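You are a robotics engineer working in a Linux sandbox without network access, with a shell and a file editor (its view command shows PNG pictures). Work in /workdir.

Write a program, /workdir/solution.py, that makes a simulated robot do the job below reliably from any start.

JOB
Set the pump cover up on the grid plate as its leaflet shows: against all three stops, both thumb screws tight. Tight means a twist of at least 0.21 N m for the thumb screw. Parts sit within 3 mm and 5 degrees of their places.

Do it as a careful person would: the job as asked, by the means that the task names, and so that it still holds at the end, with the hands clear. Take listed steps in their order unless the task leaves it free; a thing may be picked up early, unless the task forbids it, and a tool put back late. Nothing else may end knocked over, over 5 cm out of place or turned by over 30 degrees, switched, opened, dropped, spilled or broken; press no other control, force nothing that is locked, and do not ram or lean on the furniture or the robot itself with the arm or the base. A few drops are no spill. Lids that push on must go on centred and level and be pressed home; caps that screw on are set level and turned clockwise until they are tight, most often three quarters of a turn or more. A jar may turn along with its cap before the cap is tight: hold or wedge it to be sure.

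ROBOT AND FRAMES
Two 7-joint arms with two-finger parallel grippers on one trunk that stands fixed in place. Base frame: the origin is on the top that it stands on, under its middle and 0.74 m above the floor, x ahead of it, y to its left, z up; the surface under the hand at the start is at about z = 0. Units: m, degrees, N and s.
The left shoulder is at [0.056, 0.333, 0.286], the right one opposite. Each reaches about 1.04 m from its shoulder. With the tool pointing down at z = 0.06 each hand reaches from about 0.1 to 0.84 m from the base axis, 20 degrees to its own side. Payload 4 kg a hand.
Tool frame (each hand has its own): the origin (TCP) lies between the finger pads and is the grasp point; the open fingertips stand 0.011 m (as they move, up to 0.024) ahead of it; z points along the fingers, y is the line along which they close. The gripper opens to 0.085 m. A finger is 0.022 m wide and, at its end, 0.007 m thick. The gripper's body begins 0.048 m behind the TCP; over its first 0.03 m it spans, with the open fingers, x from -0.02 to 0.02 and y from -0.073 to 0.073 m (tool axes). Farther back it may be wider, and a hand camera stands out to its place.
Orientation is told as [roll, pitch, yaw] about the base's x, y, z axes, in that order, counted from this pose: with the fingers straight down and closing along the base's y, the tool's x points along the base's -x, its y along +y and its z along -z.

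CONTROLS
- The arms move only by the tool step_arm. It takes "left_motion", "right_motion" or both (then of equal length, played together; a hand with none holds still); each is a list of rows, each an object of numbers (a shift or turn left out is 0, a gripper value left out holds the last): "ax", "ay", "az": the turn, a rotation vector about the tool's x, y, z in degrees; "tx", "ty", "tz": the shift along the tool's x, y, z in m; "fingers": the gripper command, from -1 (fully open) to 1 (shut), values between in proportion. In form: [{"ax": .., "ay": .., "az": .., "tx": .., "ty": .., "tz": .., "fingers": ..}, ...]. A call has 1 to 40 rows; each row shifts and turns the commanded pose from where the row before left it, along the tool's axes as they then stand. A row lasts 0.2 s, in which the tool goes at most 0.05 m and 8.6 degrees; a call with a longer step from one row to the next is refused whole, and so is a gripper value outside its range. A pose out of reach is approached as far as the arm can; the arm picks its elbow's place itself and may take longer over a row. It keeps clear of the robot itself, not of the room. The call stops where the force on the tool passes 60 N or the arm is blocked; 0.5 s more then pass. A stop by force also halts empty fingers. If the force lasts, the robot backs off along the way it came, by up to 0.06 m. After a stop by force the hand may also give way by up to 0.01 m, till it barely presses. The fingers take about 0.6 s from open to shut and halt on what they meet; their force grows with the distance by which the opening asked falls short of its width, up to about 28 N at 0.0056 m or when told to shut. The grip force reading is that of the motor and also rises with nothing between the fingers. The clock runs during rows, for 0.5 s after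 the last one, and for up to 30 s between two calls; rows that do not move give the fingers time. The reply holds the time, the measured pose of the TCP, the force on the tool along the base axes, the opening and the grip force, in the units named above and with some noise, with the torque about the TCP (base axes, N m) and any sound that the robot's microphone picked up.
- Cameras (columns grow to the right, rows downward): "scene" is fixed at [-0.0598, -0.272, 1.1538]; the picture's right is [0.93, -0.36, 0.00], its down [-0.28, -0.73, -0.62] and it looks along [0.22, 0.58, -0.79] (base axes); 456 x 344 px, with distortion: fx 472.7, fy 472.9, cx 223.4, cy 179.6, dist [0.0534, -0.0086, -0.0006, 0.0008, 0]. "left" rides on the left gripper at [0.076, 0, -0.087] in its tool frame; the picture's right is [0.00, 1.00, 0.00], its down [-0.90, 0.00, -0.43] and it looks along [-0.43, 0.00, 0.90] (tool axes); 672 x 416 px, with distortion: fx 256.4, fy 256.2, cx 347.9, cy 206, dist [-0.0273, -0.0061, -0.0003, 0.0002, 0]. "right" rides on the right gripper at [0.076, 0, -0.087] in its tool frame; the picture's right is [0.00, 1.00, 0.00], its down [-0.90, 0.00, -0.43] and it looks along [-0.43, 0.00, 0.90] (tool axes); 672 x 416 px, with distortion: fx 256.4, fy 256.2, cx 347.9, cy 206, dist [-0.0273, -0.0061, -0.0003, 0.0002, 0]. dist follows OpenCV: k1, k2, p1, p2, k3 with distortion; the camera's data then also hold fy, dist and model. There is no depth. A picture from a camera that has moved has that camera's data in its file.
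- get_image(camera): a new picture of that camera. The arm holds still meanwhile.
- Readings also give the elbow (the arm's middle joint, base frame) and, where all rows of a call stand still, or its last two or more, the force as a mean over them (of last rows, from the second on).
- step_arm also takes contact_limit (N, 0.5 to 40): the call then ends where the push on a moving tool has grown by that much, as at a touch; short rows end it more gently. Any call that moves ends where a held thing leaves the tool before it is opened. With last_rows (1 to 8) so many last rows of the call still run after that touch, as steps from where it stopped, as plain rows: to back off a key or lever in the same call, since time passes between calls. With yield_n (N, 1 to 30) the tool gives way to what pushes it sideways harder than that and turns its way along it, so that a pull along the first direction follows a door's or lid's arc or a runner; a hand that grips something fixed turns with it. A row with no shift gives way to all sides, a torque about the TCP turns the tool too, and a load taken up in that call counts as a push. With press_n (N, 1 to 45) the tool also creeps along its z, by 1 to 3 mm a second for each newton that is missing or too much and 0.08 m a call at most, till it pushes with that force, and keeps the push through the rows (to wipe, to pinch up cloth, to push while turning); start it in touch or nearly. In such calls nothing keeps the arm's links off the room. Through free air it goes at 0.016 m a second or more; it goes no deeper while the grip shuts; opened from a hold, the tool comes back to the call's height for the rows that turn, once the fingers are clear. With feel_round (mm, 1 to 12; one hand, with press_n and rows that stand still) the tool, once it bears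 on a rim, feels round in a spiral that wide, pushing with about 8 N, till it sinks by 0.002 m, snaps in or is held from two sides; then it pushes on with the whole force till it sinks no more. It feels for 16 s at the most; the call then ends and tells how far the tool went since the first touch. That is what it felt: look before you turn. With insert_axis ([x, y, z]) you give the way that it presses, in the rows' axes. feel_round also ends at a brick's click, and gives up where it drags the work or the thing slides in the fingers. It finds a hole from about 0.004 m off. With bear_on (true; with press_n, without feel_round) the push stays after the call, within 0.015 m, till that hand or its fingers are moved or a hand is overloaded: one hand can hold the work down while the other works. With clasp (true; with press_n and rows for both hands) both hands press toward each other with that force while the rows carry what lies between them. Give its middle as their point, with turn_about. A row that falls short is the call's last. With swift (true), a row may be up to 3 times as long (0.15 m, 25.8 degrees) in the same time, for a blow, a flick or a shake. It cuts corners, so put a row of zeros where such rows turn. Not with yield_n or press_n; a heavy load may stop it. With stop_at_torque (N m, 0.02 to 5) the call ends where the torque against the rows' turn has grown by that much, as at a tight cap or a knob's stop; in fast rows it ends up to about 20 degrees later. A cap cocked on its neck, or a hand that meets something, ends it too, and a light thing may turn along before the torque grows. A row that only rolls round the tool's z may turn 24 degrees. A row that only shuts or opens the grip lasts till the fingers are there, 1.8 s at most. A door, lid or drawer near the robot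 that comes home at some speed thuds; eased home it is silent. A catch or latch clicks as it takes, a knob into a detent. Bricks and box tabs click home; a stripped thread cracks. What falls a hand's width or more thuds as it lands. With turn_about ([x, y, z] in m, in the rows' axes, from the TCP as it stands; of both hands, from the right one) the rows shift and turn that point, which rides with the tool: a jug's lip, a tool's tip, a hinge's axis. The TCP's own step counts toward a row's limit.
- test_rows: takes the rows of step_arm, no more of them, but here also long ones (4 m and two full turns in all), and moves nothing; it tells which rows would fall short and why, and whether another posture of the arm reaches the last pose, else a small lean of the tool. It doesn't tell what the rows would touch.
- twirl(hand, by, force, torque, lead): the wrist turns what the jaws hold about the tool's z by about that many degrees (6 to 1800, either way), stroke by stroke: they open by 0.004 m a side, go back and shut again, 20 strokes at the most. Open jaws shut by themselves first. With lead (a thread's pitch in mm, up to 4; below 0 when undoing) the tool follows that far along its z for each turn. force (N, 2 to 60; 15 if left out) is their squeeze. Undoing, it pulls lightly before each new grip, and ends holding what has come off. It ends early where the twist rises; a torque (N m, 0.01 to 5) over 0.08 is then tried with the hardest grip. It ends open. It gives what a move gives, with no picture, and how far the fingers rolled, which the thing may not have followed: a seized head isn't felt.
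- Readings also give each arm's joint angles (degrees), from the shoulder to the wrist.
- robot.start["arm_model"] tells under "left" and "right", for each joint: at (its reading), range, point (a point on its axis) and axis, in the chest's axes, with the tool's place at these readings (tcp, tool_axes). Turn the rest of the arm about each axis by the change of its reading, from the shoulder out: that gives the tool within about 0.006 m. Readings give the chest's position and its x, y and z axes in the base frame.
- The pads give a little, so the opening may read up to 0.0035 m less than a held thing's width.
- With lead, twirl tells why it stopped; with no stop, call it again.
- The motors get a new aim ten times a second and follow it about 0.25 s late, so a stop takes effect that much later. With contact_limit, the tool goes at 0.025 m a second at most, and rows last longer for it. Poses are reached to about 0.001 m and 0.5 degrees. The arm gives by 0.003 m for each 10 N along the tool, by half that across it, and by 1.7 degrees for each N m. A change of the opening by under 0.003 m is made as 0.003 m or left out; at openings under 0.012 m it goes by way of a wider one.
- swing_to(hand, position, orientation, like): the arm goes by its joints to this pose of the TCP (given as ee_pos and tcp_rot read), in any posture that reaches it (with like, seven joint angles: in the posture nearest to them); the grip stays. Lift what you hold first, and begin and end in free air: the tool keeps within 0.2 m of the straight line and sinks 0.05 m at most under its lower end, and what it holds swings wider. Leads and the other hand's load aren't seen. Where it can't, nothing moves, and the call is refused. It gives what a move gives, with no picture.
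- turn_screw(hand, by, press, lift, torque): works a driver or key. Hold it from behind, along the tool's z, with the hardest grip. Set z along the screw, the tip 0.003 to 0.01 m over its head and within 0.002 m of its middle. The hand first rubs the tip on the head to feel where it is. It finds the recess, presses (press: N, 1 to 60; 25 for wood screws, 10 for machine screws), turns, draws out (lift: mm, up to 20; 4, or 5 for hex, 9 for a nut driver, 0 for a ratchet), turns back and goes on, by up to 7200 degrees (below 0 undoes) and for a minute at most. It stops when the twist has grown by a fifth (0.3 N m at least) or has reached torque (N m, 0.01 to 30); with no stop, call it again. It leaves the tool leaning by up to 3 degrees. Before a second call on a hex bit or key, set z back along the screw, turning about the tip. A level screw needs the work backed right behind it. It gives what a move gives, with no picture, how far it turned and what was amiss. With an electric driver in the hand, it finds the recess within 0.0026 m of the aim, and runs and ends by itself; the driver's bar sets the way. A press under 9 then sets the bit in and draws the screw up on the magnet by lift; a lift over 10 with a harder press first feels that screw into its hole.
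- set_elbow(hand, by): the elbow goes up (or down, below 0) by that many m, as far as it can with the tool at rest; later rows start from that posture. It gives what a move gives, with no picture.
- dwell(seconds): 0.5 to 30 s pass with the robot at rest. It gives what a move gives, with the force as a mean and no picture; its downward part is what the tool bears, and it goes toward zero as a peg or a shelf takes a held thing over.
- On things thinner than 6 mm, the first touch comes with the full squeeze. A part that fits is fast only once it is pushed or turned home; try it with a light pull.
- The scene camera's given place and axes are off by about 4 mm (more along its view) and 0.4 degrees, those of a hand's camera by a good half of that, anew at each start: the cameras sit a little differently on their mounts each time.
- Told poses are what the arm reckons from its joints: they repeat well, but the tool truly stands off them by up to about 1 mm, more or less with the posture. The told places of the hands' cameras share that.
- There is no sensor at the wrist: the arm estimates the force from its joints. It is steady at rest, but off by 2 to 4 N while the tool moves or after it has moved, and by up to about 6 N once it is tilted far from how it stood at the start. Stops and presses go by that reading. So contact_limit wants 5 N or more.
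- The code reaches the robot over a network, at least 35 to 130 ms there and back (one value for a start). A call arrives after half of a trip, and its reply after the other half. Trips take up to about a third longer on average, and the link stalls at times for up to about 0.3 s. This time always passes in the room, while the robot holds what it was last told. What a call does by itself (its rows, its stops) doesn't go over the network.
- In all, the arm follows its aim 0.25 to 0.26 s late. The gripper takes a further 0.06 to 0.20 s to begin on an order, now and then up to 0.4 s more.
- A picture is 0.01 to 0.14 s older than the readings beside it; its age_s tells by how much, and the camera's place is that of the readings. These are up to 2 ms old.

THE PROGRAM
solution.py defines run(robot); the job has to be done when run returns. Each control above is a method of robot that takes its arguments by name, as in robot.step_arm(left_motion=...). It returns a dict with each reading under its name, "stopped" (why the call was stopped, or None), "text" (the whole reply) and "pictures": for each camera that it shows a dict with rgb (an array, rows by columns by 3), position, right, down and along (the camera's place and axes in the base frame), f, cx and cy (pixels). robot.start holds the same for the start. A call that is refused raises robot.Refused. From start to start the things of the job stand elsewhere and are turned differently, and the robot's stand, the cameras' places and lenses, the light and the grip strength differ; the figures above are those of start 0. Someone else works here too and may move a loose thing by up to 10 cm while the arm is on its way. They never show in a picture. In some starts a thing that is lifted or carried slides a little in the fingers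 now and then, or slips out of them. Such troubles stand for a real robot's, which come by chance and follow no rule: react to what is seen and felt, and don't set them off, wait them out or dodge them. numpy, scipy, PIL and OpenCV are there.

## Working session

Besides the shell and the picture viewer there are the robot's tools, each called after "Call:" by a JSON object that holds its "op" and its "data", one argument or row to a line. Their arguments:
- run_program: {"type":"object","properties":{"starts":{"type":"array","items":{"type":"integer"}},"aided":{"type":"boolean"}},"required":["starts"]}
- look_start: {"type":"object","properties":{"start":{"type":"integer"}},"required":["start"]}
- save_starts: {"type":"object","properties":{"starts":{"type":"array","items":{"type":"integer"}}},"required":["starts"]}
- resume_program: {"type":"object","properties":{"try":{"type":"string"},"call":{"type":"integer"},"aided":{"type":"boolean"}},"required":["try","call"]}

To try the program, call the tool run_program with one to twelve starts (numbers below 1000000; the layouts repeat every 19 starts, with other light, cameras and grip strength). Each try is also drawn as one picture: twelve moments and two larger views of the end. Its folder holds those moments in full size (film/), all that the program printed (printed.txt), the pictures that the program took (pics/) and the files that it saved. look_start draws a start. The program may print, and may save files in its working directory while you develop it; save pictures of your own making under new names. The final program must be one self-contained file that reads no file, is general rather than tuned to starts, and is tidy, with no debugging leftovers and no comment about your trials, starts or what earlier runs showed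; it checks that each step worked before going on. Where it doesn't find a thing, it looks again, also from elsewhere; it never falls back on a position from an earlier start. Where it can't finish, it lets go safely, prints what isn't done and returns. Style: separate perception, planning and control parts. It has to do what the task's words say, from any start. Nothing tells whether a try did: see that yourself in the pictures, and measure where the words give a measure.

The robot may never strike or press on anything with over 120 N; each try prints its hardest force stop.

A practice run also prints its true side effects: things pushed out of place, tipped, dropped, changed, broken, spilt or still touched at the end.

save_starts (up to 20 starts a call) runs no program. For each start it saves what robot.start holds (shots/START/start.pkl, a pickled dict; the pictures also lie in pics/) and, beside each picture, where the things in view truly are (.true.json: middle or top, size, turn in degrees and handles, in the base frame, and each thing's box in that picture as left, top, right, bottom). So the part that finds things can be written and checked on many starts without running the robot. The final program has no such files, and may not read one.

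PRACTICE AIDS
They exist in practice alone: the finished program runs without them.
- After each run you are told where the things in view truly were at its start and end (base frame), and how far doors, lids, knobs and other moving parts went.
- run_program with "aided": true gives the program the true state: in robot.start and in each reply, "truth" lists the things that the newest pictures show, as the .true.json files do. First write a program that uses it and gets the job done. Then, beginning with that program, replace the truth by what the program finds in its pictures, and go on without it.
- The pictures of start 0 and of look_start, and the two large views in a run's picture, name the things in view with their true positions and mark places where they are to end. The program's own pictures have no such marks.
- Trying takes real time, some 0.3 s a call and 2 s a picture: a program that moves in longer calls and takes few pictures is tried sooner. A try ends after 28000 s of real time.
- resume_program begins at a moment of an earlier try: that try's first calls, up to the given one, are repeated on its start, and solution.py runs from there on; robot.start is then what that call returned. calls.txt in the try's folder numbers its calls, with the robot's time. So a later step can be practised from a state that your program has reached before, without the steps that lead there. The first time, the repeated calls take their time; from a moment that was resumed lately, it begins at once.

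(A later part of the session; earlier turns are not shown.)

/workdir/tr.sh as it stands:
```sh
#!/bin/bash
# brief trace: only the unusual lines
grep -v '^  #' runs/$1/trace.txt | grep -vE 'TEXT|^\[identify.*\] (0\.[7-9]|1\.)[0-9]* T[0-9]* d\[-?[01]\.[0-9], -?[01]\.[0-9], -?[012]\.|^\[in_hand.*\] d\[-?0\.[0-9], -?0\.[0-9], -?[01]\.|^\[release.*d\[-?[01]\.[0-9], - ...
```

```bash
cd /workdir && cat src/52_hand.py src/54_job.py
```

```text
# ======================================================================================
# Control: handling the parts
# ======================================================================================

HOVER = {STRAP: 0.024, SCREW: 0.054, COVER: 0.032}
PEG_HOVER = 0.026
COVER_CLEAR, COVER_HOME = np.array([0.002, -0.002, 0.0]), np.array([-0.0012, 0.0009, 0.0])
SCREW_PITCH, SCREW_TORQUE, WHOLE_THREAD = 1.25, 0.33, 2400
SCREW_GRIP_HEIGHT = 0.077


class Transfer:
    """Carries out one move, from the grip on its part to the look at where that has ended."""

    def __init__(self, lookout, move):
        self.lookout, self.rig, self.bench = lookout, lookout.rig, lookout.bench
        self.move, self.arm, self.part, self.kind = move, move.arm, move.part, move.part.kind
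        self.hover = HOVER.get(self.kind, PEG_HOVER)

    def carry_out(self):
        arm, stance = self.arm, self.move.pick
        arm.open_to(stance.opening)
        self.rig.come_down_to(arm, stance.stand_off, stance.posture)
        if self.move.goal.seat and self.part is self.bench.cover_on_rests():
            self.seat_cover(relocate_plate(arm.picture(), self.lookout.plates[arm]))
        else:
            self.grip(stance.part_pose, stance.opening)
            self.lift()
            self.place()

    def holding(self):
        return -0.0065 < self.arm.opening - self.move.width < 0.003

    def let_go(self, opening):
        arm = self.arm
        arm.open_to(opening)
        arm.load = None
        arm.glide(arm.aim.shifted(-STAND_OFF * arm.aim.axis), pace=0.015)

    def look_at_load(self, downs=()):
        """Measures how the part sits in the fingers. One that is only laid aside need not show."""
        arm, view = self.arm, self.arm.picture()
        if not self.holding():
            raise Setback(f"the fingers do not hold the {self.kind.name}")
        held = in_hand(self.kind, arm.load.pose, view, downs)
        if held:
            arm.load = Part(self.kind, held)
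        elif self.move.goal.seat:
            raise Setback(f"the {self.kind.name} is not in the fingers as it should be")
        return view

    def grip(self, part_pose, opening):
        """Goes in from the stand-off and takes hold."""
        arm, stance = self.arm, self.move.pick
        try:
            if arm.feel(part_pose * stance.part_pose.inverse() * stance.tool) > 0.003:
                raise Setback(f"the hand met something on its way to a {self.kind.name}")
            arm.open_to(0.0)
            arm.load = Part(self.kind, between_pads(self.kind, arm.pose.inverse() * part_pose))
            self.look_at_load()
        except Setback:
            self.let_go(opening)
            raise

    def lift(self):
        """Draws the part out of its place; one that does not come easily is left there."""
        arm, stance, gripped = self.arm, self.move.pick, self.arm.aim
        out = stance.part_pose.axis if tilt_of(stance.part_pose) < 15 else UP
        if arm.feel(gripped.shifted(0.03 * out), 0.0, force=16.0) > 0.004 or not self.holding():
            if self.holding():
                arm.feel(gripped)
            self.let_go(stance.opening)
            raise Setback(f"a {self.kind.name} was not lifted")

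    def tool_for(self, plate, offset):
        """The tool pose that brings the load to its goal, for this pose of the plate."""
        goal = plate * self.bench.plate.inverse() * self.move.place.part_pose
        return goal.shifted(plate.R @ offset) * self.arm.load.pose.inverse()

    def lower(self, tool, into_hole):
        """Sets the load down, feeling for the hole if it lands on the rim. Returns whether it got
        there, allowing for a slide between the pads."""
        arm = self.arm
        short = arm.feel(tool.shifted(-0.001 * UP), self.hover)
        for _ in range(2 * into_hole):
            if short > 0.0035:
                arm.press(-UP, 10.0, feel_round=4)
                if arm.pose.p[2] < tool.p[2] - 0.006:
                    return False
                short = arm.feel(arm.aim.shifted((tool.p[2] - 0.001 - arm.aim.p[2]) * UP))
        return short < 0.007

    def place(self):
        arm, stance, seat = self.arm, self.move.place, self.move.goal.seat
        offset = COVER_CLEAR * (seat is COVER_SEAT)
        plate = self.lookout.plates[arm]
        downs = [-tool.R[2] for tool in (self.move.pick.tool, stance.tool)]
        downs = downs[:1 + (angle_between(*downs) > 0.3)]
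        for _ in range(3):
            self.rig.come_down_to(arm, self.tool_for(plate, offset).shifted((self.hover + 0.008) * UP), stance.posture)
            plate = relocate_plate(self.look_at_load(downs), self.lookout.plates[arm])
            tool = self.tool_for(plate, offset)
            if angle_between(tool.axis, stance.tool.axis) > np.radians(20):
                break
            arm.glide(tool.shifted((self.hover - 0.004) * UP))
            if self.lower(tool, into_hole=seat not in (None, COVER_SEAT)):
                return self.seat_cover(plate) if seat is COVER_SEAT else self.release(plate)
            arm.glide(arm.aim.shifted((tool.p[2] + self.hover - arm.aim.p[2]) * UP), pace=0.008)
        raise Setback(f"a {self.kind.name} did not go into its place")

    def release(self, plate):
        """Lets go, and looks where the part has ended."""
        arm, part = self.arm, self.part
        pose = self.bench.plate * plate.inverse() * arm.pose * arm.load.pose
        part.pose = pose.shifted((self.move.place.part_pose.p[2] - pose.p[2]) * UP)
        self.let_go(self.move.place.opening)
        pose = self.lookout.set_down_pose(arm, part)
        if pose is None:
            raise Setback(f"a {self.kind.name} did not stay where it was put")
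        part.pose = pose

    def seat_cover(self, plate):
        """Slides the cover over its rests until it bears on all three stops."""
        arm = self.arm
        for _ in range(4):
            if arm.load is None:
                self.grip(plate * self.bench.plate.inverse() * self.part.pose, self.move.place.opening)
            arm.settle(self.tool_for(plate, COVER_HOME))
            self.release(plate)
            if against_stops(self.bench.plate.inverse() * self.part.pose):
                return
        raise Setback("the cover does not stay against its stops")

    def put_back(self):
        """Sets whatever is still in the fingers down where it came from, or else where the hand is."""
        arm, stance = self.arm, self.move.pick
        with suppress(Setback):
            if arm.opening > 0.004:
                self.rig.come_down_to(arm, stance.tool.shifted((self.hover + 0.015) * UP), stance.posture)
        with suppress(Setback):
            if arm.opening > 0.004:
                arm.feel(arm.aim.shifted((stance.tool.p[2] - 0.003 - arm.aim.p[2]) * UP), self.hover)
        self.let_go(stance.opening)


def work_screw(lookout, arm, tool, back, posture, degrees):
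    """Turns a thumb screw with the hand straight over it, until it has gone that far, is tight or
    has come off. Returns whether it came tight."""
    rig, way = lookout.rig, float(np.sign(degrees))
    rig.call_on(arm)
    arm.open_to(0.04)
    rig.come_down_to(arm, tool.nudged(back), posture)
    tool = relocate_plate(arm.picture(), lookout.plates[arm]) * lookout.bench.plate.inverse() * tool
    stopped, left = None, abs(degrees) if arm.feel(tool) < 0.003 else 0
    while left > 30 and not stopped:
        stopped, rolled = arm.twirl(by=way * min(left, 1800), force=25, lead=way * SCREW_PITCH,
                                    torque=SCREW_TORQUE if way > 0 else 2 * SCREW_TORQUE)
        left -= max(rolled, 200)
    arm.open_to(0.04)
    arm.glide(arm.aim.nudged(back), pace=0.012)
    return way > 0 and "torque asked for" in (stopped or "")


# ======================================================================================
# The job
# ======================================================================================

class Job:
    """Works through the leaflet, always at the first step that is not done."""
    MOST_STEPS, MOST_TRIES = 120, 20

    def __init__(self, rig):
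        self.rig = rig
        self.lookout = Lookout(rig)
        self.bench = self.lookout.bench
        self.setbacks, self.tries = [], Counter()
        self.transfer = None
        self.threaded, self.tight = set(), set()
        self.checked_for = None     # the seat that the set-up under it was last looked over for
        self.clamped = self.finished = False

    def planner(self, arms=None):
        spaces = {arm: self.rig.work_space(arm) for arm in arms or self.lookout.plates}
        return Planner(self.bench, spaces, self.setbacks)

    def attempt(self, task):
        self.tries[task] += 1
        if self.tries[task] > self.MOST_TRIES:
            raise Failure(f"no way was found to {task}")

    def sighted(self, move):
        """The move as it is best made once its part has been seen from near by, or None if things
        are not as they were thought to be."""
        rig, arm, part, stance = self.rig, move.arm, move.part, move.pick
        rig.call_on(arm)
        hover = rig.hover_posture(arm, stance.stand_off, stance.posture)
        views = self.lookout.close_views(arm, part.middle, 1 if tilt_of(part.pose) < 10 else 2,
                                         [(stance.stand_off * CAMERA_IN_TOOL).p], hover)
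        if not self.bench.review(views):
            arm.open_to(stance.opening)
            rig.come_down_to(arm, stance.stand_off, stance.posture)
            if self.lookout.confirm(part, views + [arm.picture()]):
                final = self.planner([arm]).transfer(part, [move.goal])
                return final if final and rig.can_carry(final) else None
        self.lookout.search(arm, part.middle)
        return None

    def free_hand(self):
        transfer, self.transfer = self.transfer, None
        if transfer and transfer.arm.load:
            transfer.put_back()

    def make(self, move):
        """Makes a move; after a setback, frees the hand and finds out how things stand."""
        arm = move.arm
        try:
            final = self.sighted(move)
            if final:
                self.transfer = Transfer(self.lookout, final)
                self.transfer.carry_out()
                self.transfer = None
            else:
                self.setbacks.append((arm, move.pick.tool))
        except (Setback, ValueError) as setback:
            print(f"Setback: {setback}.")
            self.setbacks += [(arm, move.pick.tool), (arm, move.place.tool)]
            if self.transfer:
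                self.bench.forget(move.part)
                with suppress(Setback):
                    self.free_hand()
                self.lookout.find_again(arm)

    def fill(self, seat):
        """Takes the next step towards filling a seat. A screw that is in the way is undone first."""
        task = f"bring the {seat} into place"
        self.attempt(task)
        if seat is not self.checked_for:
            self.checked_for = None
        move = self.planner().towards(seat)
        if move is None:
            self.tries[task] += 3
            self.lookout.survey()
            return
        for screw in SCREW_SEATS:
            if screw in self.threaded and move.part is self.bench.part_in(screw):
                self.turn(screw, -WHOLE_THREAD)
                self.threaded.discard(screw)
                self.inspect()
                return
        self.make(move)

    def turn(self, seat, degrees):
        """Turns a thumb screw that far, or until it is tight."""
        grip = self.bench.plate.inverse()(self.bench.part_in(seat).pose.p)[2] + SCREW_GRIP_HEIGHT
        stance = self.planner().upright_over(self.bench.plate(seat.pose(grip * UP)))
        self.threaded.add(seat)
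        self.tight.discard(seat)
        if work_screw(self.lookout, *stance, degrees):
            self.tight.add(seat)

    def inspect(self):
        self.lookout.inspect(min(self.lookout.plates, key=lambda arm: arm.pose.p[2]))

    def clamp(self):
        """Looks the set-up over, and takes the next step towards a cover that is clamped against its stops."""
        bench = self.bench
        self.attempt("clamp the cover")
        self.inspect()
        if not all(map(bench.part_in, LEAFLET[:LEAFLET.index(SCREW_SEATS[-1]) + 1])):
            return
        self.tight = {seat for seat in self.tight if bench.screwed_down(seat)}
        leeway = 0.0004 if self.tight else 0.0001
        if self.tries["reseat"] < 3 and not against_stops(bench.plate.inverse() * bench.part_in(COVER_SEAT).pose, leeway):
            self.tries["reseat"] += 1
            for seat in filter(bench.screwed_down, SCREW_SEATS):
                self.turn(seat, -360)
            self.fill(COVER_SEAT)
        elif self.tight == set(SCREW_SEATS):
            self.clamped = True
        else:
            for seat in 2 * SCREW_SEATS:
                self.turn(seat, WHOLE_THREAD)

    def advance(self):
        gap = self.bench.first_gap()
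        if gap and gap.kind in (COVER, SCREW) and gap is not self.checked_for:
            self.attempt(f"check the set-up under the {gap}")
            self.inspect()
            self.checked_for = gap
        elif gap and gap.kind is not TOWER:
            self.clamped = False
            self.fill(gap)
        elif not self.clamped:
            self.clamp()
        elif gap:
            self.fill(gap)
        else:
            self.attempt("check the set-up")
            self.inspect()
            self.finished = not self.bench.first_gap()

    def work(self):
        self.lookout.survey()
        for _ in range(self.MOST_STEPS):
            try:
                self.advance()
            except (Setback, ValueError) as setback:
                print(f"Setback: {setback}.")
            if self.finished:
                return
        raise Failure("it took too many steps")

    def report(self):
        """Prints what is left to do."""
        empty = [str(seat) for seat in LEAFLET if not self.bench.part_in(seat)]
        loose = [str(seat) for seat in SCREW_SEATS if seat not in self.tight]
        for heading, seats in (("Not in place", empty), ("Not tight", loose)):
            if seats:
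                print(f"{heading}: {', '.join(seats)}.")


def run(robot):
    rig, job = Rig(robot), None
    try:
        job = Job(rig)
        job.work()
        print("The pump cover is set up.")
    except Exception as failure:
        print(f"The pump cover is not set up: {failure}.")
        if job:
            job.report()
    with suppress(Setback):
        if job:
            job.free_hand()
    for arm in rig.arms:
        with suppress(Setback):
            rig.park(arm)
```

```bash
cd /workdir && cat src/10_kit.py; cat rs.py
```

```text
# ======================================================================================
# The kit and its leaflet. Lengths are in metres, but shapes are given in millimetres.
# The plate's frame lies at its middle hole, on its top, with x to the right and y away from
# the yellow stripe. A round part's frame lies at its lower tip, with z along it.
# ======================================================================================

MM = 0.001
PITCH = 0.030
PLATE_TOP = 0.016
GRID = [(u, v) for u in range(-3, 4) for v in range(-2, 3)]
INSERTS = [(-2, 0), (2, 0)]
HOLE_RADIUS = 0.004
PEG_LENGTH = 0.013


def hole_point(hole):
    return np.array([hole[0] * PITCH, hole[1] * PITCH, 0.0])


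GRID_POINTS = np.array([hole_point(hole) for hole in GRID])


def lathe(*rings, at=(0, 0), sides=32):
    """The corners of a convex solid made of rings, each given as (height, radius)."""
    turn = np.arange(sides) * 2 * np.pi / sides
    return MM * np.concatenate([
        np.column_stack([at[0] + r * np.cos(turn), at[1] + r * np.sin(turn), np.full(sides, z)])
        for z, r in rings])


def slab(xs, ys, zs, rounding):
    """The corners of a block whose upright edges are rounded."""
    return np.concatenate([
        lathe((zs[0], rounding), (zs[1], rounding), at=(x, y), sides=12)
        for x in (xs[0] + rounding, xs[1] - rounding) for y in (ys[0] + rounding, ys[1] - rounding)])


@dataclass(frozen=True, eq=False)
class Kind:
    """One sort of part: its convex pieces in its own paint and in bare metal, and its holes."""
    name: str
    paint: str
    painted: list
    bare: list = ()
    holes: list = ()        # (x, y, z, radius) of each mouth
    flat: bool = False      # lies on its face; all others are round
    lying: float = 90.0     # its tilt when it lies on the bench
    facets: int = 0         # turns about z that look the same; 0 for any

    @property
    def pieces(self):
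        return [*self.painted, *self.bare]

    @cached_property
    def corners(self):
        return np.concatenate(self.pieces)

    @cached_property
    def middle(self):
        """The middle of its painted bulk."""
        hulls = [ConvexHull(piece) for piece in self.painted]
        return np.average([(h.min_bound + h.max_bound) / 2 for h in hulls], 0, [h.volume for h in hulls])

    @cached_property
    def planes(self):
        """For each piece, the planes of its faces."""
        return [np.unique(ConvexHull(piece).equations.round(6), axis=0) for piece in self.pieces]

    @cached_property
    def skin(self):
        """Points spread closely over its surface."""
        points = []
        for piece, planes in zip(self.pieces, self.planes):
            inner = piece.mean(0)
            rays = box_skin(piece.min(0), piece.max(0), 0.0014) - inner
            reach = rays @ planes[:, :3].T / -(planes[:, 3] + planes[:, :3] @ inner)
            points.append(inner + rays / reach.max(1, keepdims=True))
        return np.concatenate(points)

    def some_skin(self, count):
        return self.skin[np.random.default_rng(0).permutation(len(self.skin))[:count]]


PEG = lathe((0, 3.1), (0.7, 3.7), (13, 3.7))
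REST = Kind("rest", "blue", [lathe((13, 9.8), (32, 9.8), (33, 8.8))], [PEG])
STOP = Kind("stop", "red", [lathe((13, 7.9), (48.2, 7.9), (51, 5.1))], [PEG])
POST = Kind("heel post", "green", [lathe((13, 8.9), (40.3, 8.9), (41, 8.2))],
            [PEG, lathe((41, 3.7), (50.5, 3.7), (52, 2.4))])
TOWER = Kind("tower", "black", [lathe((13, 7.9), (17, 7.9)), lathe((17, 4.9), (55, 4.9)),
                                lathe((54.5, 8), (59.5, 15), (75, 15), (81, 8), sides=6)],
             [PEG], lying=84.0, facets=6)
SCREW = Kind("thumb screw", "gold", [lathe((46, 7.9), (57, 7.9)), lathe((57, 14), (68.2, 14), (69, 13.4))],
             [lathe((0, 2.8), (1, 3.6), (46, 3.8))], lying=80.0)
STRAP = Kind("strap", "orange", [slab((-31.8, 39.9), (-10, 10), (0, 11.8), 2)],
             holes=[(0, 0, 12, 4.5), (30, 0, 12, 4)], flat=True, facets=1)
COVER = Kind("cover", "grey", [slab((-51, 51), (-41.6, 51.4), (0, 8.5), 7.5), lathe((8, 17), (34, 16.5)),
                               lathe((8, 9), (17, 9), at=(25.8, -28))],
             holes=[(0, 0, 33.6, 9.2), (25.8, -28, 17, 5)]
             + [(x, y, 8.5, 2.8) for x in (-43, 43) for y in (-33.75, 43.3)], flat=True, facets=1)
PLATE = Kind("plate", "grey", [slab((-110, 110), (-80, 80), (-16, 0), 4),
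                               slab((-135, 135), (-12, 12), (-16, -8), 1)], flat=True, facets=1)
HOLDERS = [Kind("holder", "grey", [slab((-48, 48), (-85, 85), (0, top), 5)], flat=True, facets=2,
                holes=[(x, y, top, 4) for x in (-28, 28) for y in (-62, 0, 62)]) for top in (20, 24)]
COUNTS = {REST: 3, STOP: 3, POST: 2, COVER: 1, STRAP: 2, SCREW: 2, TOWER: 2}


@dataclass(eq=False)
class Part:
    kind: Kind
    pose: Pose

    @property
    def middle(self):
        return self.pose(self.kind.middle)

    @property
    def pieces(self):
        return [self.pose(piece) for piece in self.kind.pieces]

    def gaps(self, points):
        """About how far points lie from each piece; below zero, how deep in it."""
        local = self.pose.inverse()(points)
        return np.array([(local @ planes[:, :3].T + planes[:, 3]).max(-1) for planes in self.kind.planes])

    def covers(self, points, gap):
        """Which points lie within about that gap of the part."""
        return self.gaps(points).min(0) < gap

    def lies_under(self, other, gap):
        """Whether the other part is in the way of lifting this one."""
        points = other.pose(other.kind.some_skin(300))
        points = points[np.linalg.norm((points - self.middle)[:, :2], axis=1) < 0.08]
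        return bool(self.covers(points - np.arange(0.005, 0.09, 0.005)[:, None, None] * UP, gap).any())


@dataclass(frozen=True, eq=False)
class Seat:
    """Where a part belongs, in the plate's frame."""
    kind: Kind
    hole: tuple
    height: float = -PEG_LENGTH
    yaw: float = 0.0
    play: float = 0.004     # how far off a seated part may seem to be, with two degrees for each millimetre

    def __str__(self):
        return f"{self.kind.name} at hole {self.hole}"

    @property
    def pose(self):
        return level_pose(*hole_point(self.hole)[:2], self.height, self.yaw)


REST_TOP, POST_SHOULDER, SCREW_TRAVEL = 0.020, 0.028, 0.006
LEAFLET = ([Seat(REST, hole) for hole in ((-1, 1), (-1, -1), (1, 0))]
           + [Seat(STOP, hole) for hole in ((-2, 1), (-1, 2), (1, 2))]
           + [Seat(POST, hole) for hole in ((-3, 0), (3, 0))]
           + [Seat(COVER, (0, 0), REST_TOP, play=0.003)]
           + [Seat(STRAP, hole, POST_SHOULDER, yaw, play=0.002) for hole, yaw in zip(INSERTS, (np.pi, 0.0))]
           + [Seat(SCREW, hole, 0.0) for hole in INSERTS]
           + [Seat(TOWER, hole) for hole in ((-3, 2), (3, 2))])
COVER_SEAT, = (seat for seat in LEAFLET if seat.kind is COVER)
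SCREW_SEATS = [seat for seat in LEAFLET if seat.kind is SCREW]
# Where each stop meets the cover: the point on the cover, the way to the stop, and the gap
# that is left there between a cover and a stop that both stand exactly over their holes.
STOP_CONTACTS = [((-.0515, .03, 0), (-1, 0, 0), .0005), ((-.03, .0518, 0), (0, 1, 0), .0002),
                 ((.03, .0518, 0), (0, 1, 0), .0002)]
SPARE_HOLES = [(-3, -2), (3, -2), (-2, -2), (2, -2), (0, -2)]

# The work place, in the plate's frame: two walls, and a row of leaflets that lean back.
LEFT_WALL, BACK_WALL, FRONT_EDGE, TAPE = -0.38, 0.42, -0.39, 0.32
LEAFLET_FOOT, LEAFLET_LEFT, LEAFLET_TOP, LEAFLET_SLOPE = 0.222, -0.23, 0.27, np.radians(57.0)


def room_heights(plate, points):
    """How high the walls and the leaflets stand over points of the bench."""
    u, v, _ = np.moveaxis(plate.inverse()(points), -1, 0)
    leaflet = np.clip((v - LEAFLET_FOOT) * np.tan(LEAFLET_SLOPE), 0, LEAFLET_TOP) * (u > LEAFLET_LEFT)
    return np.where((u < LEFT_WALL) | (v > BACK_WALL), np.inf, leaflet)


def wall_gaps(plate, points):
    """How far points are from the walls and the leaflets."""
    u, v, _ = np.moveaxis(plate.inverse()(points), -1, 0)
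    z = points[..., 2]
    face = (LEAFLET_FOOT - v) * np.sin(LEAFLET_SLOPE) + z * np.cos(LEAFLET_SLOPE)
    beside = np.hypot(np.maximum(LEAFLET_LEFT - u, 0), np.maximum(face, 0))
    leaflet = np.maximum(np.where(beside > 0, beside, face), z - LEAFLET_TOP)
    return np.minimum(leaflet, np.minimum(u - LEFT_WALL, BACK_WALL - v))


def behind_leaflet(plate, points, places):
    """Which points are hidden by the leaflets from these places: their sight passes under the slope."""
    start, end = plate.inverse()(points), plate.inverse()(places)
    share = (LEAFLET_LEFT + 0.015 - start[..., :1]) / np.maximum(end[..., :1] - start[..., :1], 1e-6)
    _, v, z = np.moveaxis(start + np.clip(share, 0, 1) * (end - start), -1, 0)
    return (share[..., 0] < 1) & (z + PLATE_TOP < (v - LEAFLET_FOOT - 0.005) * np.tan(LEAFLET_SLOPE))

# restore checkpoints offline, with the current code
import sys,types,os,time
src=''.join(open(f'/workdir/src/{f}').read() for f in sorted(os.listdir('/workdir/src')) if f.endswith('.py'))+open('/workdir/exp/spies.py').read()
m=types.ModuleType('<run_path>'); sys.modules['<run_path>']=m; G=m.__dict__; exec(compile(src,'/tmp/all.py','exec'),G); open('/tmp/all.py','w').write(src)
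globals().update({k:v for k,v in G.items() if not k.startswith('__') and k!='run'})
np.set_printoptions(precision=4,suppress=True,linewidth=170)
_L={}
def log(run):
    if run not in _L: _L[run]=dev.load('/workdir/runs/'+run)
    return _L[run]
def first_call(run):
    import re
    return int(re.search(r'#(\d+) ',open(f'/workdir/runs/{run}/trace.txt').read()).group(1))
def calls(run): 
    L=[l for l in log(run)[1:] if isinstance(l[2],dict)]; n=first_call(run)
    return {n+i:l for i,l in enumerate(L)}
def job_at(run,n): return dev.restore(f'/workdir/runs/{run}/ck/{n}.gz',G,None)
def views(run,job,*ns):
    V={}
    for a in job.rig.arms: a.read(log(run)[0][2])
    for n,(name,kw,o) in calls(run).items():
        if n>max(ns): break
        for a in job.rig.arms: a.read(o)
        if n in ns and name=='get_image':
            a=job.rig.arms[kw['camera']=='right']; v=View(a.camera,o['pictures'][a.side],a.pose,a.opening); v.arm=a; v.n=n; v.truth=o.get('truth'); V[n]=v
    return list(V.values())
def tile(ims,n,f='/workdir/v/a.png'):
    h=max(i.shape[0] for i in ims);w=max(i.shape[1] for i in ims)
    ims=[cv2.copyMakeBorder(i,0,h-i.shape[0],0,w-i.shape[1],0) for i in ims]
    ims=ims+[ims[0]*0]*(-len(ims)%n)
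    cv2.imwrite(f,np.vstack([np.hstack(ims[i:i+n]) for i in range(0,len(ims),n)]))
def overlay(v,parts,centre=None,half=0.05,size=300,paint=None):
    centre=parts[0].middle if centre is None else centre
    c=v.pixels(centre);h=half*v.scale(centre);k=size/2/h
    M=np.array([[k,0,size/2-k*c[0]],[0,k,size/2-k*c[1]]])
    im=cv2.warpAffine(v.rgb[:,:,::-1] if paint is None else np.dstack([v.paints[paint]]*3),M,(size,size),flags=cv2.INTER_CUBIC)
    for part in parts:
        for p in outline(part.kind,part.pose,v.facing(part,parts),True).pixels: cv2.circle(im,tuple(int(round(x*8)) for x in M@[*p,1]),5,(255,0,255),-1,cv2.LINE_AA,3)
    cv2.putText(im,str(getattr(v,'n','')),(5,20),0,.6,(255,0,255),2)
    return im
```

```bash
cd /workdir && awk '/^== CK 357/,/^== CK 403/' runs/016_start29/trace.txt | cut -c1-260 | head -70; cat src/40_arm.py
```

```text
== CK 357 strap at hole (-2, 0)
[towards 4.5s] r strap (-0.330,-0.043) T0 -> (-2, 0) w20 lean -15/-15 gap 8.0/4.0 cost 4.4
  #358 swing r t724     -> [281.6, 206.1, 176.6] [16.3, -5.4, 64.7] F[1.0, 1.0, 1.0] o49.7
  #359 swing r t727     -> [321.8, 350.5, 153.6] [3.7, -34.9, 126.3] F[0.0, 1.0, 0.0] o49.7
  #360 img right
  #361 step_ r t728 1 [0.0, 0.0, 0.0] [0.15]  -> [321.8, 350.3, 153.4] [3.7, -34.9, 126.3] F[0.0, 2.0, 0.0] o36.4
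  #362 swing r t731     -> [279.2, 360.1, 139.0] [6.1, -21.6, 107.5] F[-0.0, 1.0, 0.0] o36.4
  #363 swing r t733     -> [269.0, 355.2, 143.1] [-0.2, -15.0, 86.6] F[0.0, 1.0, 1.0] o36.4
  #364 step_ r t734 2 [9.5, -0.0, 35.4]   -> [268.8, 355.6, 106.0] [-0.1, -14.9, 86.6] F[0.0, 1.0, 0.0] o36.4
  #365 img right
[identify 0.5s] 0.84 T0 d[1.1, 0.4, -0.0] r[-0.0, 0.0, 0.0]
[sighted 2.1s] r strap (-0.330,-0.042) T0 -> (-2, 0) w20 lean -15/-15 gap 8.0/4.0 cost 4.3
  #366 step_ r t736 1 [0.0, 0.0, 0.0] [0.15]  -> [269.0, 355.5, 106.4] [-0.1, -14.9, 86.6] F[1.0, 1.0, 0.0] o36.4
  #367 step_ r t737 1 [-0.5, -1.1, 0.1]   -> [270.4, 355.9, 106.3] [-0.1, -14.9, 86.6] F[1.0, 1.0, 1.0] o36.4
  #368 step_ r t744 28 [0.0, 0.0, 80.0]  {'contact_limit': 7.0} -> [271.5, 376.6, 28.8] [-0.1, -14.9, 86.6] F[-0.0, 0.0, 2.0] o36.4
  #369 step_ r t745 1 [0.0, 0.0, 0.0] [1.0]  -> [271.4, 376.6, 28.9] [-0.1, -15.0, 86.5] F[-0.0, 0.0, 2.0] o20.0
  #370 img right
[in_hand 0.0s] d[0.0, 0.1, 0.0] r[0.0, -0.1, 0.0] like 0.79 agree 0.60
  #371 step_ r t748 9 [-7.8, 0.0, -29.0]  {'contact_limit': 16.0} -> [271.2, 376.6, 58.7] [-0.1, -14.9, 86.6] F[-0.0, 1.0, 0.0] o20.0
  #372 step_ r t749 3 [-23.2, -0.2, -86.0]   -> [271.6, 376.2, 147.5] [-0.2, -14.9, 86.6] F[0.0, -0.0, 1.0] o0.0 STOP stopped in row 3 (right hand): the held thing left the tool; the commanded pose is now the measured one
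PRINT Setback: the right hand was stopped: stopped in row 3 (right hand): the held thing left the tool; the commanded pose is now the measured one.
  #373 step_ r t750 1 [0.0, 0.0, 0.0] [0.15]  -> [271.6, 376.4, 147.5] [-0.1, -14.9, 86.6] F[-0.0, -0.0, 1.0] o35.9
  #374 step_ r t752 6 [0.0, 0.0, -80.0]   -> [270.1, 355.7, 224.6] [-0.2, -15.0, 86.6] F[0.0, 0.0, 0.0] o35.9
  #375 swing r t753     -> [253.0, 371.0, 179.2] [-6.9, -11.6, 88.2] F[-0.0, 1.0, 2.0] o35.9
  #376 img right
  #377 swing r t756     -> [309.4, 324.9, 160.7] [12.6, -32.1, 95.0] F[0.0, 1.0, -0.0] o35.9
  #378 img right
[search_near 0.7s] strap [80, -213, -10] T0; screw [163, -33, -2] T80; screw [277, -34, 22] T80; tower [-86, 155, 44] T0; tower [171, 134, 43] T0; strap [-330, -46, -5] T90 missing []
== CK 378 strap at hole (-2, 0)
[towards 1.5s] l strap (0.080,-0.213) T0 -> (-2, 0) w20 lean -30/-30 gap 8.0/4.2 cost 6.0
  #379 swing r t762     -> [570.9, -127.5, 485.5] [-1.0, -51.9, 60.5] F[-1.0, 0.0, 1.0] o35.9
  #380 swing r t766     -> [359.7, -395.7, 600.0] [-41.3, -48.6, 49.2] F[-1.0, -0.0, 2.0] o35.9
  #381 swing l t769     -> [380.1, 22.0, 395.8] [11.1, 7.7, -134.8] F[1.0, -1.0, 2.0] o28.3
  #382 swing l t771     -> [78.9, -23.5, 172.2] [-8.3, -6.4, 143.0] F[1.0, -1.0, 1.0] o28.3
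  #383 img left
  #384 step_ l t772 1 [0.0, 0.0, 0.0] [0.15]  -> [79.2, -23.7, 172.4] [-8.2, -6.4, 143.1] F[1.0, -1.0, 1.0] o36.4
  #385 swing l t774     -> [129.4, -20.0, 141.7] [0.0, -29.9, 161.2] F[-1.0, -3.0, 4.0] o36.4
  #386 step_ l t775 2 [20.4, 0.0, 35.4]   -> [129.3, -19.5, 100.3] [-0.1, -30.0, 161.2] F[-2.0, -2.0, 3.0] o36.4
  #387 img left
[identify 1.0s] 0.92 T0 d[0.5, -0.4, 0.0] r[0.0, 0.0, -0.6]
[sighted 2.9s] l strap (0.081,-0.213) T0 -> (-2, 0) w20 lean -30/-30 gap 8.0/4.2 cost 5.9
  #388 step_ l t778 1 [0.0, 0.0, 0.0] [0.15]  -> [129.3, -19.4, 100.2] [-0.1, -29.9, 161.2] F[-2.0, -2.0, 3.0] o36.4
  #389 step_ l t779 1 [0.5, 0.6, -0.3]   -> [130.0, -20.2, 100.0] [-0.1, -29.9, 160.6] F[-2.0, -2.0, 3.0] o36.4
  #390 step_ l t785 27 [0.0, -0.0, 80.0]  {'contact_limit': 7.0} -> [92.5, -6.8, 31.7] [-0.1, -29.9, 160.7] F[-1.0, -3.0, 4.0] o36.4
  #391 step_ l t786 1 [0.0, 0.0, 0.0] [1.0]  -> [92.5, -6.7, 31.6] [-0.1, -29.9, 160.7] F[-1.0, -2.0, 4.0] o20.0
  #392 img left
[in_hand 0.1s] d[-0.1, 0.1, 0.2] r[-0.0, -0.1, -0.2] like 0.97 agree 0.93
  #393 step_ l t789 9 [-15.0, -0.0, -26.0]  {'contact_limit': 16.0} -> [91.8, -7.0, 61.3] [-0.1, -29.9, 160.7] F[-2.0, -2.0, 2.0] o20.0
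  #394 step_ l t790 3 [-45.1, -0.1, -77.6]   -> [91.5, -6.8, 150.6] [-0.1, -29.9, 160.7] F[-1.0, -2.0, 2.0] o20.0
  #395 swing l t793     -> [147.9, 51.5, 156.1] [7.5, -31.0, 136.0] F[-1.0, -2.0, 3.0] o20.0
  #396 swing l t796     -> [313.1, 141.3, 150.7] [0.0, -29.7, 89.7] F[-2.0, -1.0, 2.0] o20.0
  #397 step_ l t797 2 [21.4, 0.0, 37.3]   -> [313.2, 141.7, 107.4] [0.0, -29.7, 89.7] F[1.0, 0.0, 2.0] o20.0
  #398 img left
[in_hand 0.1s] d[0.0, 0.1, 0.2] r[-0.0, 0.0, -0.0] like 0.82 agree 0.72
  #399 step_ l t798 1 [6.0, 0.6, 10.0]   -> [312.4, 141.4, 95.7] [0.0, -29.8, 89.7] F[0.0, 1.0, 2.0] o20.0
  #400 step_ l t802 15 [10.4, 0.0, 18.2]  {'contact_limit': 7.0} -> [312.6, 141.6, 75.7] [0.0, -29.7, 89.7] F[0.0, 0.0, 3.0] o20.0
  #401 step_ l t803 1 [0.0, 0.0, 0.0] [0.33]  -> [312.7, 141.5, 74.7] [0.0, -29.7, 89.7] F[0.0, 0.0, 3.0] o28.9
  #402 step_ l t804 6 [0.0, 0.0, -80.0]   -> [312.3, 101.2, 144.0] [0.0, -29.7, 89.7] F[-1.0, -0.0, 2.0] o28.9
  #403 img left
[release 0.1s] ended d[0.0, -0.1, -0.3] r[0.2, -0.0, -0.3]
== CK 403 strap at hole (2, 0)


# ======================================================================================
# Control: one arm
# ======================================================================================

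class Failure(Exception):
    """The job can't be finished."""


class Setback(Exception):
    """A step did not work; the job may go on in another way."""


class Refusal(Setback):
    """The robot did not take a call, and nothing moved."""


def steps(start, goal, length, turn=np.radians(7.5)):
    """Poses on the straight way from start to goal, no farther apart than this."""
    twist = np.concatenate([goal.p - start.p, rotation_vector(goal.R @ start.R.T)])
    count = int(np.ceil(max(np.linalg.norm(twist[:3]) / length, np.linalg.norm(twist[3:]) / turn, 1)))
    return [start.nudged(twist * (i + 1) / count) for i in range(count)]


class Arm:
    """One arm with its gripper and camera, and its latest readings."""
    TOUCH = 7.0

    def __init__(self, rig, side):
        start = rig.robot.start
        self.rig, self.side = rig, side
        self.chain = Chain(start["arm_model"][side], np.array(start["chest position"]))
        self.camera = Camera(start["pictures"][side])
        self.load = None        # the part in the fingers, with its pose in the tool frame
        self.read(start)
        self.aim = self.pose    # the commanded pose, from which rows count

    def read(self, reply):
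        def reading(name):
            return np.array(reply[f"{self.side}_{name}"], float)

        if f"{self.side}_ee_pos" in reply:
            turn = Rotation.from_euler("xyz", reading("tcp_rot"), degrees=True).as_matrix()
            self.pose = Pose(reading("ee_pos"), turn @ TOOL_DOWN)
            self.posture = np.radians(reading("joint angles"))
            self.opening = float(reading("opening"))

    def picture(self):
        picture = self.rig.call("get_image", camera=self.side)["pictures"][self.side]
        return View(self.camera, picture, self.pose, self.opening)

    def play(self, rows, **options):
        """Plays rows, and returns why they were stopped, or None."""
        stopped = self.rig.call("step_arm", **{f"{self.side}_motion": rows}, **options)["stopped"]
        if stopped or "press_n" in options:
            self.aim = self.pose
        return stopped

    def follow(self, poses, **options):
        for first in range(0, len(poses), 40):
            rows = []
            for pose in poses[first:first + 40]:
                step, self.aim = self.aim.inverse() * pose, pose
                numbers = [*step.p, *np.degrees(rotation_vector(step.R))]
                rows.append(dict(zip(("tx", "ty", "tz", "ax", "ay", "az"), map(float, numbers))))
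            stopped = self.play(rows, **options)
            if stopped:
                return stopped
        return None

    def glide(self, goal, pace=0.03):
        """Goes straight to a pose through free air."""
        for _ in range(2):
            stopped = self.follow(steps(self.aim, goal, pace))
            if stopped:
                raise Setback(f"the {self.side} hand was stopped: {stopped}")
            if np.linalg.norm(self.pose.p - goal.p) < 0.0025:
                return
            self.aim = self.pose
        raise Setback(f"the {self.side} hand did not get there")

    def feel(self, goal, slowly=0.015, force=TOUCH):
        """Goes straight towards a pose, the last part slowly, until it touches something.
        Returns how far short of the pose it ended."""
        way = goal.p - self.aim.p
        poses = [self.aim]
        if np.linalg.norm(way) > slowly + 0.002:
            poses += steps(self.aim, goal.shifted(-slowly * unit(way)), 0.004)
        self.follow(poses[1:] + steps(poses[-1], goal, 0.0015), contact_limit=force)
        return float((goal.p - self.pose.p) @ unit(way))

    def settle(self, goal):
        """Creeps sideways to a pose, making up for the joints' friction."""
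        self.follow(steps(self.aim, Pose(np.append(goal.p[:2], self.aim.p[2]), goal.R), 0.001))
        for _ in range(6):
            error = (goal.p - self.pose.p) * [1, 1, 0]
            if np.abs(error).max() < 0.0003:
                return
            self.follow([self.aim.shifted(0.7 * np.clip(error, -0.001, 0.001))])

    def press(self, direction, force, seconds=1.0, **options):
        """Pushes along a direction with a steady force."""
        return self.play([{}] * round(seconds / 0.2), press_n=force,
                         insert_axis=(self.pose.R.T @ direction).tolist(), **options)

    def open_to(self, opening):
        self.play([{"fingers": float(np.clip(1 - 2 * opening / FULL_OPENING, -1, 1))}])

    def swing(self, posture, splits=2):
        """Moves the joints straight to a posture, in shorter legs where the robot refuses. Returns
        whether the arm came to that very posture."""
        goal = self.chain.tool(posture)
        try:
            reply = self.rig.call("swing_to", hand=self.side, position=goal.p.tolist(),
                                  orientation=euler_angles(goal.R @ TOOL_DOWN), like=np.degrees(posture).tolist())
        except Refusal:
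            if splits:
                return self.swing(halfway(self.posture, posture), splits - 1) and self.swing(posture, splits - 1)
            self.glide(goal)
        else:
            self.aim = self.pose if reply["stopped"] else goal
            if reply["stopped"]:
                raise Setback(f"the {self.side} arm was stopped: {reply['stopped']}")
        return np.abs(self.posture - posture).max() < 0.35

    def twirl(self, **arguments):
        """Turns what lies between the fingers. Returns why that was stopped, or None, and how far they rolled."""
        reply = self.rig.call("twirl", hand=self.side, **arguments)
        self.aim = self.pose
        return reply["stopped"], abs(reply["fingers rolled"])

    def balls(self):
        """Balls that cover the fingers and what they hold."""
        if self.load is None:
            return finger_balls(self.opening)
        points = self.load.pose(self.load.kind.some_skin(40))
        return np.concatenate([finger_balls(self.opening), np.column_stack([points, np.full(len(points), 0.006)])])


# ======================================================================================
# Control: getting about. One arm works while the other waits, high over its own side.
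# ======================================================================================

class Rig:
    """The robot's two arms."""

    def __init__(self, robot):
        self.robot = robot
        self.arms = [Arm(self, side) for side in ("left", "right")]
        self.plate = None
        self.parking = {}

    def call(self, name, **arguments):
        try:
            reply = getattr(self.robot, name)(**arguments)
        except self.robot.Refused as refusal:
            raise Refusal(f"{name} was refused: {refusal}") from None
        for arm in self.arms:
            arm.read(reply)
        return reply

    def other(self, arm):
        return self.arms[arm is self.arms[0]]

    def space(self, arm):
        other = self.other(arm)
        return FreeSpace(arm.chain, self.plate, other.chain, other.posture, arm.balls())

    def work_space(self, arm):
        """An arm's free space for gripping, once the other one is parked."""
        other = self.other(arm)
        parked = self.parking.get(other)
        if parked is None:
            parked = parking_postures(self.space(other), other.posture)[0]
        return FreeSpace(arm.chain, self.plate, other.chain, parked, finger_balls(0.036))

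    def rise(self, arm):
        lift = self.space(arm).floor_lift(arm.posture[None])[0]
        if lift > 0.004:
            arm.glide(arm.pose.shifted(lift * UP))

    def travel_to(self, arm, postures):
        """Takes an arm to the first of these postures to which there is a clear way."""
        self.rise(arm)
        for posture in postures[:4]:
            for _ in range(3):
                path = self.space(arm).path(arm.posture, posture)
                if not path:
                    break
                if all(arm.swing(leg) for corner in path for leg in swings(arm.chain, arm.posture, corner)):
                    return
        raise Setback(f"there is no clear way for the {arm.side} arm")

    def park(self, arm):
        if arm not in self.parking or np.abs(self.parking[arm] - arm.posture).max() > 0.1:
            self.rise(arm)
            self.travel_to(arm, parking_postures(self.space(arm), arm.posture))
            self.parking[arm] = arm.posture

    def call_on(self, arm):
        self.park(self.other(arm))

    def hover_posture(self, arm, tool, posture):
        """The posture like this one that has the hand at travelling height over a pose."""
        low, _ = arm.chain.solve(posture[None], tool.p[None], tool.R[None], rounds=8)
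        lift = max(self.space(arm).floor_lift(low)[0], 0)
        high, reached = arm.chain.solve(low, (tool.p + lift * UP)[None], tool.R[None], rounds=8)
        if not reached[0] or arm.chain.slack(high[0]) < MIN_SLACK / 2:
            raise Setback(f"the {arm.side} arm does not reach")
        return high[0]

    def can_carry(self, move):
        """Whether there is a clear way from one end of a move to the other."""
        ends = [self.hover_posture(move.arm, stance.stand_off, stance.posture) for stance in (move.pick, move.place)]
        return self.space(move.arm).path(*ends) is not None

    def come_down_to(self, arm, tool, posture):
        """Brings the hand to a pose from above, or straight there if it is close."""
        step = arm.pose.inverse() * tool
        if np.linalg.norm(step.p) > 0.015 or np.linalg.norm(rotation_vector(step.R)) > 0.15:
            self.travel_to(arm, [self.hover_posture(arm, tool, posture)])
        arm.glide(tool)
```

```bash
cd /workdir && ./tr.sh 016_start32 240 | tail -80
```

```text
[take_stock 35.5s] 21 views,2 holders; rest [-81,-92,7]; rest [-162,167,7]; rest [-122,-219,6]; stop [-294,19,15]; stop [-105,170,16]; stop [-90,-176,15];  post [311,-47,12];  post [159,144,12]; cover [8,157,-8]; strap [-245,178,-11]; strap [237,169,-11]; screw [160,36,-1] T101; screw [276,17,48]; tower [15,-108,44]; tower [189,-144,43] T0 missing []
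56 > r rest (-0.081,-0.092) T0 -> (-1,1) w20 lean -0/0 gap 8.0/8.0 cost 1.5
82 > r rest (-0.162,0.167) T0 -> (-1,-1) w20 lean -0/0 gap 8.0/8.0 cost 1.8
106 > r rest (-0.122,-0.219) T0 -> (1,0) w20 lean -15/-15 gap 8.0/8.0 cost 2.5
128 > r stop (-0.105,0.170) T0 -> (-2,1) w16 lean 0/0 gap 8.0/8.0 cost 1.4
150 > r stop (-0.090,-0.176) T0 -> (-1,2) w16 lean 0/0 gap 8.0/6.2 cost 1.9
176 > r stop (-0.294,0.019) T0 -> (1,2) w16 lean -15/-15 gap 8.0/8.0 cost 2.3
200 > r heel post (0.159,0.144) T0 -> (-3,0) w18 lean 0/0 gap 8.0/8.0 cost 1.4
[still_there 0.0s] heel post NONE
PRINT Setback: a heel post did not stay where it was put.
[search_near 1.6s]  post [311,-47,12]; cover [8,157,-8]; strap [-245,178,-11]; strap [237,169,-11]; screw [160,36,-1] T101; screw [276,17,48]; tower [15,-108,44]; tower [189,-144,43];  post [-128,-2,-8] T90 missing []
[inspect 4.0s] stop[-0.6,0.5,-0.2]0.6 stop[-0.1,0.2,-0.2]0.5 stop[0.1,0.5,-0.2]0.4
236 > l heel post (0.311,-0.047) T0 -> (-3,0) w18 lean -15/-15 gap 8.0/8.0 cost 3.2
[release 0.1s] ended d[1.3,-5.0,0.4] r[-0.7,-0.5,0.0]
264 > r heel post (-0.085,0.001) T1 -> (-3,0) w18 lean -1/0 gap 8.0/8.0 cost 1.6
[still_there 0.0s] heel post NONE
PRINT Setback: a heel post did not stay where it was put.
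[search_near 1.8s] cover [8,157,-8]; strap [-245,178,-11]; strap [237,169,-11]; screw [160,36,-1] T101; screw [276,17,48]; tower [15,-108,44]; tower [189,-144,43];  post [-128,-2,-8] T90 missing ['heel post']
[inspect 4.7s] stop[-0.2,0.4,0.0]0.5 stop[0.2,0.2,-0.4]0.2 stop[0.2,0.5,-0.0]0.4
[search_near 0.7s] cover [8,157,-8]; strap [-245,178,-11]; strap [237,169,-11]; screw [160,36,-1] T101; screw [276,17,48]; tower [15,-108,44]; tower [189,-144,43];  post [-128,-2,-8] T90 missing ['heel post']
[take_stock 25.5s] 14 views,2 holders missing ['heel post']
344 > NONE
[take_stock 28.8s] 12 views,2 holders missing ['heel post']
383 > NONE
[take_stock 27.1s] 13 views,2 holders missing ['heel post']
422 > NONE
[take_stock 28.4s] 16 views,2 holders missing ['heel post']
472 > NONE
[take_stock 22.9s] 14 views,2 holders missing ['heel post']
508 > NONE
[take_stock 19.9s] 15 views,2 holders missing ['heel post']
PRINT The pump cover is not set up: no way was found to bring the heel post (-3,0) into place.
```

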